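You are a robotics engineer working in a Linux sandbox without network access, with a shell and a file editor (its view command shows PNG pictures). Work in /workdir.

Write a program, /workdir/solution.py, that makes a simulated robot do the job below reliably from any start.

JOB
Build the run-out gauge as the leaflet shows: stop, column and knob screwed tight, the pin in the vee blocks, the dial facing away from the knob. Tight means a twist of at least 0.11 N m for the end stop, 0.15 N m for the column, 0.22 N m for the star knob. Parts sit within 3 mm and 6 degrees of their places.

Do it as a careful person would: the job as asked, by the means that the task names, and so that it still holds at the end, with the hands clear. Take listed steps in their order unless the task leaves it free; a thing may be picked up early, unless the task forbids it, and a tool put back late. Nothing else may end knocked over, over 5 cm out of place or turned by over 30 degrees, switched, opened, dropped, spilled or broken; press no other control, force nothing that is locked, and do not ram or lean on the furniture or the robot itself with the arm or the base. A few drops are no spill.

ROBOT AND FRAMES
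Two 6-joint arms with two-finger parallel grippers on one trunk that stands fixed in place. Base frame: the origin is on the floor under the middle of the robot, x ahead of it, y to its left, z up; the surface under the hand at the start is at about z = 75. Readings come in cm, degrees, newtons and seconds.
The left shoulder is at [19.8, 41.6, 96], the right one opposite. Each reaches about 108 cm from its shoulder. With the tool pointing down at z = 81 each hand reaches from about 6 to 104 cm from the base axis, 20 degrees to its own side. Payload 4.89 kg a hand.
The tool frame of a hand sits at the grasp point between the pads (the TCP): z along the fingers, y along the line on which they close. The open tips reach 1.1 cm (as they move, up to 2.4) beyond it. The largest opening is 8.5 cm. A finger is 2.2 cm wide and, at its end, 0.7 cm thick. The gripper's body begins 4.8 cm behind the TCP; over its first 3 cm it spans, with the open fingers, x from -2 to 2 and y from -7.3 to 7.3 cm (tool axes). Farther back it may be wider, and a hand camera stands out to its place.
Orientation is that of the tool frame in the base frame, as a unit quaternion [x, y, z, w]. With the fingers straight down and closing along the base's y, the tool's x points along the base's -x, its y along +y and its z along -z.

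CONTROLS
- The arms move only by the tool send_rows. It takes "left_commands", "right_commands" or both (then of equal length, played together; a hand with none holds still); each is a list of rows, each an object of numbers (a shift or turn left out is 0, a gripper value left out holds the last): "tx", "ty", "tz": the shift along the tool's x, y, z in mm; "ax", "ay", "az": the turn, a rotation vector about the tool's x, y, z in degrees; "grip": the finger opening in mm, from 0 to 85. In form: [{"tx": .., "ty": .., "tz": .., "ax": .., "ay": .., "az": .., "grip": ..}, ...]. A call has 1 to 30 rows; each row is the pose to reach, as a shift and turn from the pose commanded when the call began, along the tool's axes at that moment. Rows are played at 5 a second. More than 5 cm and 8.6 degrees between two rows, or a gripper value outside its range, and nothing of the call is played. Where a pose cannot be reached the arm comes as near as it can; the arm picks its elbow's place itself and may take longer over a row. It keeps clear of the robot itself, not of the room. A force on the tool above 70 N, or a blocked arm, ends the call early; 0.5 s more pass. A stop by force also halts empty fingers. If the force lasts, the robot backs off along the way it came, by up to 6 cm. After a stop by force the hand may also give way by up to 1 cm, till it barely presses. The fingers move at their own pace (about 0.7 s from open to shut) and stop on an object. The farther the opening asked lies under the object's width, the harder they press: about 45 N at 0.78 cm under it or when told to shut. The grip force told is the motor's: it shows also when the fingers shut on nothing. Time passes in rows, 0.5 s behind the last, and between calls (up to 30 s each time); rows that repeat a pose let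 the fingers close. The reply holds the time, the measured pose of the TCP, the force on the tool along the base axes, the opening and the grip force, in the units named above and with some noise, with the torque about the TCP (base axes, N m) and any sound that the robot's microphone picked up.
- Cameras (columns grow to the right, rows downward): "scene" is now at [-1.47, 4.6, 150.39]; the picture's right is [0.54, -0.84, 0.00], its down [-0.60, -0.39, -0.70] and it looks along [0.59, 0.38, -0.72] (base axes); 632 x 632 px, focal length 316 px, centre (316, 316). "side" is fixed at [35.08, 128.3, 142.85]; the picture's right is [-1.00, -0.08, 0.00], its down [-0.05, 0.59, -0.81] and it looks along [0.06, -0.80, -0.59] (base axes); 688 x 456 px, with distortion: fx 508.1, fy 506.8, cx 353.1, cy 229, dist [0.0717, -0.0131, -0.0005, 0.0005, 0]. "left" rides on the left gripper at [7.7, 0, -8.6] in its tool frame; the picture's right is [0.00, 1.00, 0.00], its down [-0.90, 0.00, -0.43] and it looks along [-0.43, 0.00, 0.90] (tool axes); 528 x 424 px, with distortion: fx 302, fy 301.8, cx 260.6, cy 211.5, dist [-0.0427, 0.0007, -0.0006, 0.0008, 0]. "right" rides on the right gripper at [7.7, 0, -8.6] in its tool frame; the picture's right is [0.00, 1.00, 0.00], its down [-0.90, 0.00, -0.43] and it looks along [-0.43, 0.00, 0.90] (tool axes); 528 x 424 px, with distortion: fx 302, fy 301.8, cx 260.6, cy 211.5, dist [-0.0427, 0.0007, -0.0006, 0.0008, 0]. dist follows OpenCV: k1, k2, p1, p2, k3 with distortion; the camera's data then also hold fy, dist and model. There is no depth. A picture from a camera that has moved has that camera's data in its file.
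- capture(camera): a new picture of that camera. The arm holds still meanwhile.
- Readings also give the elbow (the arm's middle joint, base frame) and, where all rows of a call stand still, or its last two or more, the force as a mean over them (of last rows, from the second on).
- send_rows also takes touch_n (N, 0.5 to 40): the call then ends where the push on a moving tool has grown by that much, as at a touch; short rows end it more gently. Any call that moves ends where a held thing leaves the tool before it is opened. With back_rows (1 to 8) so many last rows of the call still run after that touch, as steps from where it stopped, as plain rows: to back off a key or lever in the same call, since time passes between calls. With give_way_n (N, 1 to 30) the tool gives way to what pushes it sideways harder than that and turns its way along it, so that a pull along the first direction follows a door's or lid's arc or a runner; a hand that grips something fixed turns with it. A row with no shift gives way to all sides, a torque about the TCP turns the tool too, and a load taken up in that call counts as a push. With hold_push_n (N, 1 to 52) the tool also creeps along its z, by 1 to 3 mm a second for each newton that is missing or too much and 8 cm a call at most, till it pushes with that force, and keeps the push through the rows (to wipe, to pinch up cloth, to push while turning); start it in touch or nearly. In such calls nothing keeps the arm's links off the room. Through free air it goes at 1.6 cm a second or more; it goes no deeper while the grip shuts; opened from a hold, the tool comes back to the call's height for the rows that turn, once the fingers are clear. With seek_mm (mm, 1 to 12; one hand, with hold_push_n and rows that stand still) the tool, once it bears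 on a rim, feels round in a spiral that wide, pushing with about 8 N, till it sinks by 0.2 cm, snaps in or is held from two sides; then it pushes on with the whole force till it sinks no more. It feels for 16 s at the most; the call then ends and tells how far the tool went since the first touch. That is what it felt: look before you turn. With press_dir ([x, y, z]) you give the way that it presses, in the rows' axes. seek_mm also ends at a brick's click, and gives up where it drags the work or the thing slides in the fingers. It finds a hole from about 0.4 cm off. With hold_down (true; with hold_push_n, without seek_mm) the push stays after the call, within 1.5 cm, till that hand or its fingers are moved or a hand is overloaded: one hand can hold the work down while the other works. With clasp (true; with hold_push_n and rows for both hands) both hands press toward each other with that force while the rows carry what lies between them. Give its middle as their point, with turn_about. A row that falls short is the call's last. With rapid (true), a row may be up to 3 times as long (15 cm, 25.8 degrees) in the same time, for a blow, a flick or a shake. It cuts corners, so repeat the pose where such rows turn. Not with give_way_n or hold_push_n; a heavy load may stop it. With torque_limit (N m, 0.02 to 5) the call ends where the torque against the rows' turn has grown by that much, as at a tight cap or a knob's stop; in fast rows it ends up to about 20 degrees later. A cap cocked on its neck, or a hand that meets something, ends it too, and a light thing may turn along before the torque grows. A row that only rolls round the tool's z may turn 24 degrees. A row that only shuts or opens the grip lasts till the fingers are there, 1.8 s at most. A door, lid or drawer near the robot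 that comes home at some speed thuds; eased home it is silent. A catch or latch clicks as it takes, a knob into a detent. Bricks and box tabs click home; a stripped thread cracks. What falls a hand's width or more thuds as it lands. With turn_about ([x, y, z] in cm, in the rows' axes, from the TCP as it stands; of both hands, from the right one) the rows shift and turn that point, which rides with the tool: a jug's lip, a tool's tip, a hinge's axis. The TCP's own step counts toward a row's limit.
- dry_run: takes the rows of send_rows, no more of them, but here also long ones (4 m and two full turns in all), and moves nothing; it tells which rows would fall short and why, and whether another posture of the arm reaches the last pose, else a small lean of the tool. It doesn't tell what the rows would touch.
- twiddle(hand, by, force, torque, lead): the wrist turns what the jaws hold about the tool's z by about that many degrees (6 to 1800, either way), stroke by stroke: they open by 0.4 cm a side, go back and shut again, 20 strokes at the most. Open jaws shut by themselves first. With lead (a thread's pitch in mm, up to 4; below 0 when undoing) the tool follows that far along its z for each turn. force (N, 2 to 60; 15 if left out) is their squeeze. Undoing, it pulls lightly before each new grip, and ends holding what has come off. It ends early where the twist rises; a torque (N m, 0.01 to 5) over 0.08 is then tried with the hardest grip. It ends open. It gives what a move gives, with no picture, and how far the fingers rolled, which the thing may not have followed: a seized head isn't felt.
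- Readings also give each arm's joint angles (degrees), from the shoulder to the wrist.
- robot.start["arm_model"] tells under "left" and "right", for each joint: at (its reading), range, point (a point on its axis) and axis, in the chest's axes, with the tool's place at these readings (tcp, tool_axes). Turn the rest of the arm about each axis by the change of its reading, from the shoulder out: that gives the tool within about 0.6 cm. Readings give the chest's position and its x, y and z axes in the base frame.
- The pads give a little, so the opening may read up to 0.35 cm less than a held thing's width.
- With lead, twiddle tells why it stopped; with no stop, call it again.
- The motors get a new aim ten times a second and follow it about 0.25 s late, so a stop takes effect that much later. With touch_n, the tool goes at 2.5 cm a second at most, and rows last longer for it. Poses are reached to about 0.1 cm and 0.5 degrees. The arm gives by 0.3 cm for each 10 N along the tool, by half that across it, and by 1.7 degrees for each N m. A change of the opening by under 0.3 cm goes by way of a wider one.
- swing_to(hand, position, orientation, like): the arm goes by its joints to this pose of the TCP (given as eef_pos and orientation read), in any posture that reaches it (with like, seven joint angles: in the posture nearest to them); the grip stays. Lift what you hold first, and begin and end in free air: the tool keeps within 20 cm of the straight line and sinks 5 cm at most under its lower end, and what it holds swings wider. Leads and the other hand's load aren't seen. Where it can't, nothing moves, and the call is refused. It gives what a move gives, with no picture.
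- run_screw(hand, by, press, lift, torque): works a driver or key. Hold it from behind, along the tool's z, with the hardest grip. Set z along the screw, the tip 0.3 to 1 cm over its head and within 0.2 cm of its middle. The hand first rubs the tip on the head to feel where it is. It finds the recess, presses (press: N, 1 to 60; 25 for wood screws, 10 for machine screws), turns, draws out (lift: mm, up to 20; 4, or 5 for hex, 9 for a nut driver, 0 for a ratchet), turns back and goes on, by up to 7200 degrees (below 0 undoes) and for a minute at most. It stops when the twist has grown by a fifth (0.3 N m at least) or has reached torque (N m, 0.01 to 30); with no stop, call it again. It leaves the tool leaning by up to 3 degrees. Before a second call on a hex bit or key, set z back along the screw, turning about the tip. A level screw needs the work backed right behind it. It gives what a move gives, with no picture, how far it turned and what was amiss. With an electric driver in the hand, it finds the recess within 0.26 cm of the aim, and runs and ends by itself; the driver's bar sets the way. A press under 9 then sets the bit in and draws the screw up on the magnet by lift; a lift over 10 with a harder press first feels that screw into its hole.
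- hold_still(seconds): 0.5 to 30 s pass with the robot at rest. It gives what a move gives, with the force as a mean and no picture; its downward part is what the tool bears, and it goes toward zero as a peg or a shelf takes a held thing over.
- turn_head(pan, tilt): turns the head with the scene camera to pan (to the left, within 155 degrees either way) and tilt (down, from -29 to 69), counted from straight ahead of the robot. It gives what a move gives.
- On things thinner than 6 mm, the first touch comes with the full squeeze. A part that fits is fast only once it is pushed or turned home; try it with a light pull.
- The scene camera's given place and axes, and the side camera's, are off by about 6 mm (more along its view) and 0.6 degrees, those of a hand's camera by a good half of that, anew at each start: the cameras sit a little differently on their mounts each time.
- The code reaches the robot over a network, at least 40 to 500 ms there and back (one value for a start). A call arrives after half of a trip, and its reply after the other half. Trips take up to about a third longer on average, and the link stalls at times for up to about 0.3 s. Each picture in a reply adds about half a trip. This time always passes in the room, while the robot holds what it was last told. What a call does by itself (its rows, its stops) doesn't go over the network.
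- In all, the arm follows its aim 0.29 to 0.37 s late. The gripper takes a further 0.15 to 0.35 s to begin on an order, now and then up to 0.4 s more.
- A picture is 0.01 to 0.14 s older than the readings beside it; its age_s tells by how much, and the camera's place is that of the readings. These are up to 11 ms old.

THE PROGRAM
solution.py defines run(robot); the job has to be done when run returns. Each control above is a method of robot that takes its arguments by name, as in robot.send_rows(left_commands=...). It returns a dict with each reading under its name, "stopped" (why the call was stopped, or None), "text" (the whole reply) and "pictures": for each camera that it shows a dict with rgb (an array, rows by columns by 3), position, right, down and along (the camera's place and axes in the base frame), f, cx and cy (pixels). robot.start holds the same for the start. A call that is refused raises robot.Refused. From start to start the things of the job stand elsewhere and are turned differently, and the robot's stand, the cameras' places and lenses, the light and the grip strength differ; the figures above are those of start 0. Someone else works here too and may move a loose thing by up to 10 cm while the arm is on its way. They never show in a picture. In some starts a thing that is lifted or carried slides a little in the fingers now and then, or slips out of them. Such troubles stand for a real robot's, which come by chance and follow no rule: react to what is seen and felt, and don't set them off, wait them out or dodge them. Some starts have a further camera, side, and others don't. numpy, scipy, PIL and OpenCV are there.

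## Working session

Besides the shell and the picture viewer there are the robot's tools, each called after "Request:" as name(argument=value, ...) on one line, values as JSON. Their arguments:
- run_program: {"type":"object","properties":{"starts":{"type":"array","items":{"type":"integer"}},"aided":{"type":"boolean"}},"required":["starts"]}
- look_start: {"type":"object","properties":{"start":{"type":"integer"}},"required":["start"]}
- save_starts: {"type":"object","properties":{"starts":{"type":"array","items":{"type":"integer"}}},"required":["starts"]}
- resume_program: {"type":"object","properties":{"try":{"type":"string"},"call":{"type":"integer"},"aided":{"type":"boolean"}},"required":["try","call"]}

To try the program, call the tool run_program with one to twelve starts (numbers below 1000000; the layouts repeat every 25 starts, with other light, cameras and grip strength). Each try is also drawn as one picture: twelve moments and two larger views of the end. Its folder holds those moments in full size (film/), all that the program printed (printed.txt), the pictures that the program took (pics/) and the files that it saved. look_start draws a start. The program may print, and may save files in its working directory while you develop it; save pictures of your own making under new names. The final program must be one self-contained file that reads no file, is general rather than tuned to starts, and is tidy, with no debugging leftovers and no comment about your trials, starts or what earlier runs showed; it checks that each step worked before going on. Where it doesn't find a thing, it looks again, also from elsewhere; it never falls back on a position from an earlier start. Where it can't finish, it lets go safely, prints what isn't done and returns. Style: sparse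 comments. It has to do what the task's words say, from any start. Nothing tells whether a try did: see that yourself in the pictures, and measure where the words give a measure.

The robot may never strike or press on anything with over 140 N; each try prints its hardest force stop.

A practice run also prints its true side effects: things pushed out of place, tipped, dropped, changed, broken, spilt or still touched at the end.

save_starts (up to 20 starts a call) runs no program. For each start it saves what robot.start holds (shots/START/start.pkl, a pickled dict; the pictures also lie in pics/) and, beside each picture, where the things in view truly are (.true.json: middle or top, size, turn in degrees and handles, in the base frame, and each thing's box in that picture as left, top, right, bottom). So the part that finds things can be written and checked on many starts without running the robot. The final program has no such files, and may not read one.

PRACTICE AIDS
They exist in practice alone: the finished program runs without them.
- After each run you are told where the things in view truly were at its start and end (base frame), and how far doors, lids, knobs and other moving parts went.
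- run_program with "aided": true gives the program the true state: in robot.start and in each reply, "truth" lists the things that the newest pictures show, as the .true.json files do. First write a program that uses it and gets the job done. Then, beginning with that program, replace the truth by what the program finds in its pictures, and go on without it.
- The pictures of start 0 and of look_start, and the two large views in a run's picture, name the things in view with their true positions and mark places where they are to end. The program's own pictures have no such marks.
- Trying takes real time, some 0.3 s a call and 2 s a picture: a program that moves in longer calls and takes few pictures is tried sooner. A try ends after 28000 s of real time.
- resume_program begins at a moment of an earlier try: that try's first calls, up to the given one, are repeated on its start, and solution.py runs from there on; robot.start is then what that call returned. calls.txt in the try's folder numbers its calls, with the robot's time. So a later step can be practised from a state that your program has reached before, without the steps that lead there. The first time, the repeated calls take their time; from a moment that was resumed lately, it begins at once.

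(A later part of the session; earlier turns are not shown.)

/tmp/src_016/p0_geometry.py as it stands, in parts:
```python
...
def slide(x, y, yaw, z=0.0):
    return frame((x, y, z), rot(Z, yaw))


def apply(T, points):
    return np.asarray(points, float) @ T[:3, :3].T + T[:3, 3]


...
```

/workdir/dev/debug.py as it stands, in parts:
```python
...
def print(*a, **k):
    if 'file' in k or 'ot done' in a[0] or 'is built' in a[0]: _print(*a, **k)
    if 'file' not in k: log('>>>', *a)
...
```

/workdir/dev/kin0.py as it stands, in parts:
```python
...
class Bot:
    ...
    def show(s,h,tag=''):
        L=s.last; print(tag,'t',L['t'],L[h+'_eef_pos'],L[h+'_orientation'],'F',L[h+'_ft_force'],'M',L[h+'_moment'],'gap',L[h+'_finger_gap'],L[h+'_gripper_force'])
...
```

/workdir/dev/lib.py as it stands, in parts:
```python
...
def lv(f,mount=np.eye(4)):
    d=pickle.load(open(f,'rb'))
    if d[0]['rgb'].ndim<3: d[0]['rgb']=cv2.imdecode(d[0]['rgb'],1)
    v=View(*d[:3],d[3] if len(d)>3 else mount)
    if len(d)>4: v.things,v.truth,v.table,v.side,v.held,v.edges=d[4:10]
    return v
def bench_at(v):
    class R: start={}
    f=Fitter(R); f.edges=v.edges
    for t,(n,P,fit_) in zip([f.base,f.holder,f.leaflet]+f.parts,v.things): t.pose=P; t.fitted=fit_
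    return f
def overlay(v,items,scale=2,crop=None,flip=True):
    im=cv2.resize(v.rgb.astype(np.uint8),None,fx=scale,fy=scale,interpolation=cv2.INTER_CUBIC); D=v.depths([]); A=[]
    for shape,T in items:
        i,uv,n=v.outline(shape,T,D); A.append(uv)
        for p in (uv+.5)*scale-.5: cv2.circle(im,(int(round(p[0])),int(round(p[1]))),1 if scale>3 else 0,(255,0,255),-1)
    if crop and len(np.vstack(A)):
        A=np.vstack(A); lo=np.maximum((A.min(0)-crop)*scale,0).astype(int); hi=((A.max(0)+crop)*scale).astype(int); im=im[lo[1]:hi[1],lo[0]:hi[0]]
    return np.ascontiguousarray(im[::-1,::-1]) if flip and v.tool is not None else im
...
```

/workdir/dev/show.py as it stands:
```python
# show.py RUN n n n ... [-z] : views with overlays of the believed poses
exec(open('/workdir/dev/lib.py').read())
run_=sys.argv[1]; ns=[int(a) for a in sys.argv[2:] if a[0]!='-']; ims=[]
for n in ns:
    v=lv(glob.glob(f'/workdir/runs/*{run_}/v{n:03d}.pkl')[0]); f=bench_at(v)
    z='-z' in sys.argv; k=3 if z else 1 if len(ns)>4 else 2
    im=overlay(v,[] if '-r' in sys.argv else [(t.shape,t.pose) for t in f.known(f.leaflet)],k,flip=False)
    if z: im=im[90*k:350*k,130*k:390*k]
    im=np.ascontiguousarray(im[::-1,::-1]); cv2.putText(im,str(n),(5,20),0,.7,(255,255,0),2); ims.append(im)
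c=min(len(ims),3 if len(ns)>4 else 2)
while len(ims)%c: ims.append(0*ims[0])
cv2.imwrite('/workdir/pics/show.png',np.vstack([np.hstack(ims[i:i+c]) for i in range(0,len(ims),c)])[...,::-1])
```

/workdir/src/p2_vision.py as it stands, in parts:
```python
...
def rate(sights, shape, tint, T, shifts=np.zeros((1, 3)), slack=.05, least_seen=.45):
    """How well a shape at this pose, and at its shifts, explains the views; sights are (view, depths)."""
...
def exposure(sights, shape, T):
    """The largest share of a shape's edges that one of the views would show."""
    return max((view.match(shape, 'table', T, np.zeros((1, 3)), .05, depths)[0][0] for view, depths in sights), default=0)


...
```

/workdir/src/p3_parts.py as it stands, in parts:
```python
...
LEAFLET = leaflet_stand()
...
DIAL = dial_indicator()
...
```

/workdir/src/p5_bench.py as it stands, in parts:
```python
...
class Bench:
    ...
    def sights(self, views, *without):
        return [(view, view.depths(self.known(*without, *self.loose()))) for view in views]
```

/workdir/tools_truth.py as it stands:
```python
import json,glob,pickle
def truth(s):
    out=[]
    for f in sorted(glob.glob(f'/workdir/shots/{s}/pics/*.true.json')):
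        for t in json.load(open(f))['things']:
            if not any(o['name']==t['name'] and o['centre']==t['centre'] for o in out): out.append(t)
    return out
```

```bash
cd /workdir && sed -n 358,395p runs/017_start8/log.txt | cut -c1-230; python3 - <<'EOF'
exec(open('/workdir/dev/lib.py').read())
v0=lv('runs/017_start8/v047.pkl'); f=bench_at(v0); d=f.parts[-1]
print((inv(f.leaflet.pose)@d.pose).round(2))
ims=[overlay(lv('runs/017_start8/v%03d.pkl'%n),[(DIAL,d.pose),(LEAFLET,f.leaflet.pose)],1) for n in (44,45,46)]
cv2.imwrite('pics/show.png',np.hstack(ims)[...,::-1])
EOF
```

```text
 452   1414 ==== PART dial indicator (73.55 19.01 75.30 y-56.1 t0.0) seat (57.69 45.89 87.43 y92.9 t90.0) cpu 295
 452   1414   stroke left tilt 30 (71.55 16.18 77.58 y90.0 t150.0) -> (69.55 12.08 75.30 y-56.1 t0.0)
 455   1440   view 87 left (71.44 12.76 83.70 y90.2 t149.8)
 455   1440   nearby dial indicator r 1.2 score 0.25 0.25 (73.55 19.01 75.30 y-56.1 t0.0) -> (73.56 18.98 75.30 y-53.4 t0.0) TRUE c[72.1, 18.0, 76.1] z[75.3, 76.9] y-56 t90 d[1.46 0.98 0.  ]
 455   1440   nearby dial indicator r 7.5 score 0.20 0.20 (73.55 19.01 75.30 y-56.1 t0.0) -> (68.47 17.94 75.30 y-169.8 t0.0) TRUE c[72.1, 18.0, 76.1] z[75.3, 76.9] y-56 t90 d[-3.63 -0.06  0.  ]
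 455   1440   stroke left tilt 45 (71.44 15.43 77.63 y90.0 t135.0) -> (69.56 12.06 75.30 y-53.4 t0.0)
 458   1454   view 88 left (71.52 10.40 82.58 y90.0 t135.0)
 458   1454   nearby dial indicator r 1.2 score 0.44 0.44 (73.56 18.98 75.30 y-53.4 t0.0) -> (73.55 18.97 75.30 y-56.3 t0.0) TRUE c[72.1, 18.0, 76.1] z[75.3, 76.9] y-56 t90 d[1.45 0.97 0.  ]
 458   1454   stroke left tilt 30 (71.54 16.15 77.58 y90.0 t150.0) -> (69.55 12.04 75.30 y-56.3 t0.0)
 461   1467   view 89 left (71.55 12.64 83.66 y89.7 t149.9)
 461   1467   nearby dial indicator r 1.2 score 0.16 0.16 (73.55 18.97 75.30 y-56.3 t0.0) -> (74.05 18.53 75.30 y-60.4 t0.0) TRUE c[72.1, 18.0, 76.1] z[75.3, 76.9] y-56 t90 d[1.95 0.53 0.  ]
 461   1467   nearby dial indicator r 7.5 score 0.19 0.19 (73.55 18.97 75.30 y-56.3 t0.0) -> (68.52 18.03 75.30 y-169.3 t0.0) TRUE c[72.1, 18.0, 76.1] z[75.3, 76.9] y-56 t90 d[-3.58  0.03  0.  ]
 461   1467 >>> With the dial indicator: it is no longer where it was.
 464   1476   view 90 left (70.15 14.99 86.71 y-128.6 t157.8)
 467   1479   view 91 left (69.95 15.24 86.93 y-133.9 t157.1)
 467   1479   sweep dial indicator [90, 91] ['0.43 (73.57 19.02 75.30 y-56.2 t0.0)', '0.38 (73.57 19.06 76.90 y124.2 t180.0)', '0.38 (73.56 19.06 76.90 y124.2 t180.0)']
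 467   1479   inspect dial indicator [73.55 18.97 75.3 ] True (73.57 19.02 75.30 y-56.2 t0.0)
 467   1479   stroke left tilt 30 (71.56 16.20 77.58 y90.0 t150.0) -> (69.57 12.09 75.30 y-56.2 t0.0)
 470   1514   view 92 left (71.52 12.66 83.71 y90.1 t150.5)
 470   1514   nearby dial indicator r 1.2 score 0.26 0.26 (73.57 19.02 75.30 y-56.2 t0.0) -> (73.57 18.98 75.30 y-53.5 t0.0) TRUE c[72.1, 18.0, 76.1] z[75.3, 76.9] y-56 t90 d[1.47 0.98 0.  ]
 470   1514   nearby dial indicator r 7.5 score 0.18 0.18 (73.57 19.02 75.30 y-56.2 t0.0) -> (68.54 18.09 75.30 y-169.6 t0.0) TRUE c[72.1, 18.0, 76.1] z[75.3, 76.9] y-56 t90 d[-3.56  0.09  0.  ]
 470   1514   stroke left tilt 45 (71.44 15.43 77.63 y90.0 t135.0) -> (69.57 12.05 75.30 y-53.5 t0.0)
 473   1529   view 93 left (71.46 10.39 82.50 y89.7 t134.7)
 473   1529   nearby dial indicator r 1.2 score 0.45 0.45 (73.57 18.98 75.30 y-53.5 t0.0) -> (73.58 18.99 75.30 y-56.4 t0.0) TRUE c[72.1, 18.0, 76.1] z[75.3, 76.9] y-56 t90 d[1.48 0.99 0.  ]
 473   1529   stroke left tilt 30 (71.57 16.18 77.58 y90.0 t150.0) -> (69.58 12.06 75.30 y-56.4 t0.0)
 476   1543   view 94 left (71.52 12.80 83.64 y90.0 t150.1)
 476   1543   nearby dial indicator r 1.2 score 0.25 0.25 (73.58 18.99 75.30 y-56.4 t0.0) -> (73.55 18.98 75.30 y-55.6 t0.0) TRUE c[72.1, 18.0, 76.1] z[75.3, 76.9] y-56 t90 d[1.45 0.98 0.  ]
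 476   1543   nearby dial indicator r 7.5 score 0.16 0.16 (73.58 18.99 75.30 y-56.4 t0.0) -> (68.46 18.02 75.30 y-170.1 t0.0) TRUE c[72.1, 18.0, 76.1] z[75.3, 76.9] y-56 t90 d[-3.64  0.02  0.  ]
 476   1543   stroke left tilt 30 (71.57 16.10 77.58 y90.0 t150.0) -> (69.55 12.05 75.30 y-55.6 t0.0)
 478   1559     send_rows {'touch_n': 8} |  | pos [71.47, 15.96, 77.92] F [-0.1, 0.1, 0.1] M [0.03, 0.02, 0.03] gap 7.88
 482   1565     send_rows {'touch_n': 10} | row 3 (left): TOUCH | pos [71.46, 15.74, 78.13] F [-1.4, -2.0, 0.8] M [-0.02, 0.22, 0.06] gap 0.38
 487   1575   view 95 left (68.21 11.64 87.75 y-165.4 t177.2)
 490   1580   view 96 left (67.90 15.03 92.63 y114.6 t177.4)
 490   1580   sweep dial indicator [95, 96] ['0.17 (77.01 18.90 76.90 y106.8 t180.0)', '0.14 (74.52 16.83 75.30 y103.0 t0.0)', '0.13 (75.47 17.32 76.90 y-82.4 t180.0)']
 490   1580   inspect dial indicator [69.55 12.05 75.3 ] False (69.55 12.05 75.30 y-55.6 t0.0)
 493   1587   view 97 left (65.82 13.43 94.36 y154.6 t174.4)
 493   1587   sweep dial indicator [97] ['0.03 (76.17 -2.59 75.00 y66.4 t0.0)']
 496   1593   view 98 left (67.50 17.01 94.39 y157.9 t174.6)
[[ 0.85 -0.53  0.   18.65]
 [ 0.53  0.85  0.   -3.85]
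 [ 0.    0.    1.    0.3 ]
 [ 0.    0.    0.    1.  ]]
```

View /workdir/pics/show.png

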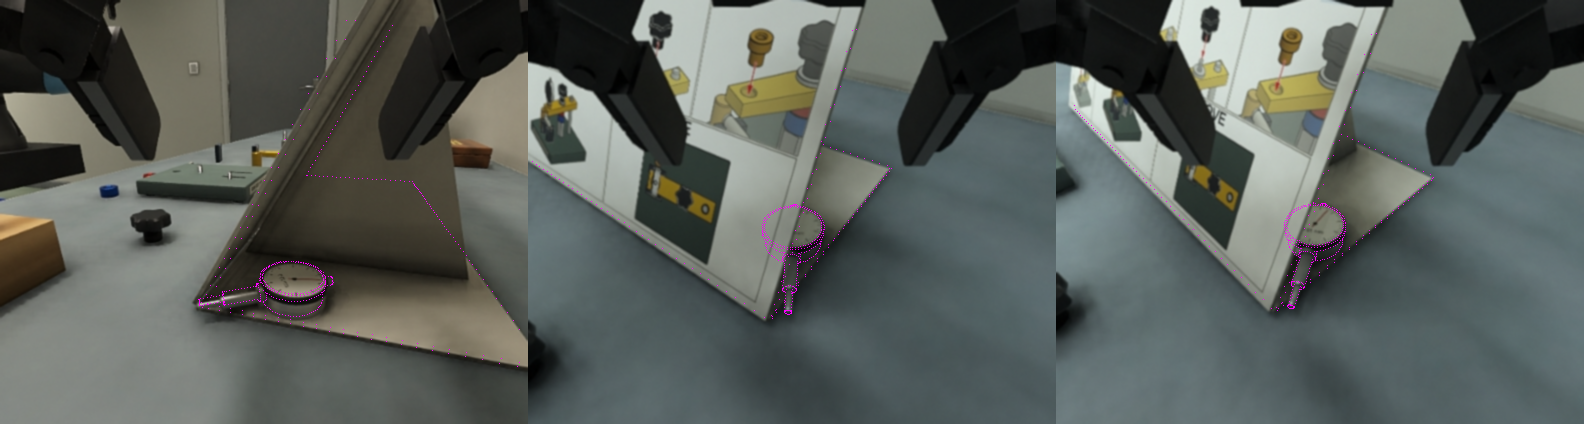

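```bash
cd /workdir && cp -r src /tmp/src_017 && python3 - <<'EOF'
exec(open('/workdir/dev/lib.py').read())
for n in (87,88,89,90,95,96):
    v=lv('runs/017_start8/v%03d.pkl'%n); f=bench_at(v); d=f.parts[-1]; S=f.sights([v],d)
    T=slide(73.56,18.99,-56.2,75.3)
    print(n,exposure(S,DIAL,T),rate(S,DIAL,'steel',T),[t['centre']+[t['yaw']] for t in v.truth if 'dial' in t['name']])
# gusset corner in view 44
v=lv('runs/017_start8/v044.pkl'); f=bench_at(lv('runs/017_start8/v047.pkl')); I=inv(f.leaflet.pose)
for u,w,z in ((468,278,75.3),(245,251,75.3)):
    d=inv(v.matrix).T@np.array([527-u,423-w,1.]); p=v.eye+d*(z-v.eye[2])/d[2]; print(apply(I,p))
x=apply(I,p)[0]
for u,w in ((450,130),(438,50),(400,20)):
    d=I[:3,:3]@(inv(v.matrix).T@np.array([527-u,423-w,1.])); e=apply(I,v.eye); print(e+d*(14-e[0])/d[0])
EOF
python3 dev/show.py 017_start8 87 88 95 96
```

```text
87 0.46875 [0.13] [[72.1, 18.0, 76.1, -56.0]]
88 0.890625 [0.45] [[72.1, 18.0, 76.1, -56.0]]
89 0.484375 [0.13] [[72.1, 18.0, 76.1, -56.0]]
90 0.828125 [0.41] [[72.1, 18.0, 76.1, -56.0]]
95 0.515625 [0.02] [[73.5, 19.8, 76.1, -23.0]]
96 0.09375 [0.] [[73.5, 19.8, 76.1, -23.0]]
[12.63  8.62  0.3 ]
[12.96 -9.3   0.3 ]
[14.    5.11 11.25]
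[14.    3.66 15.83]
[14.    1.34 17.53]
```

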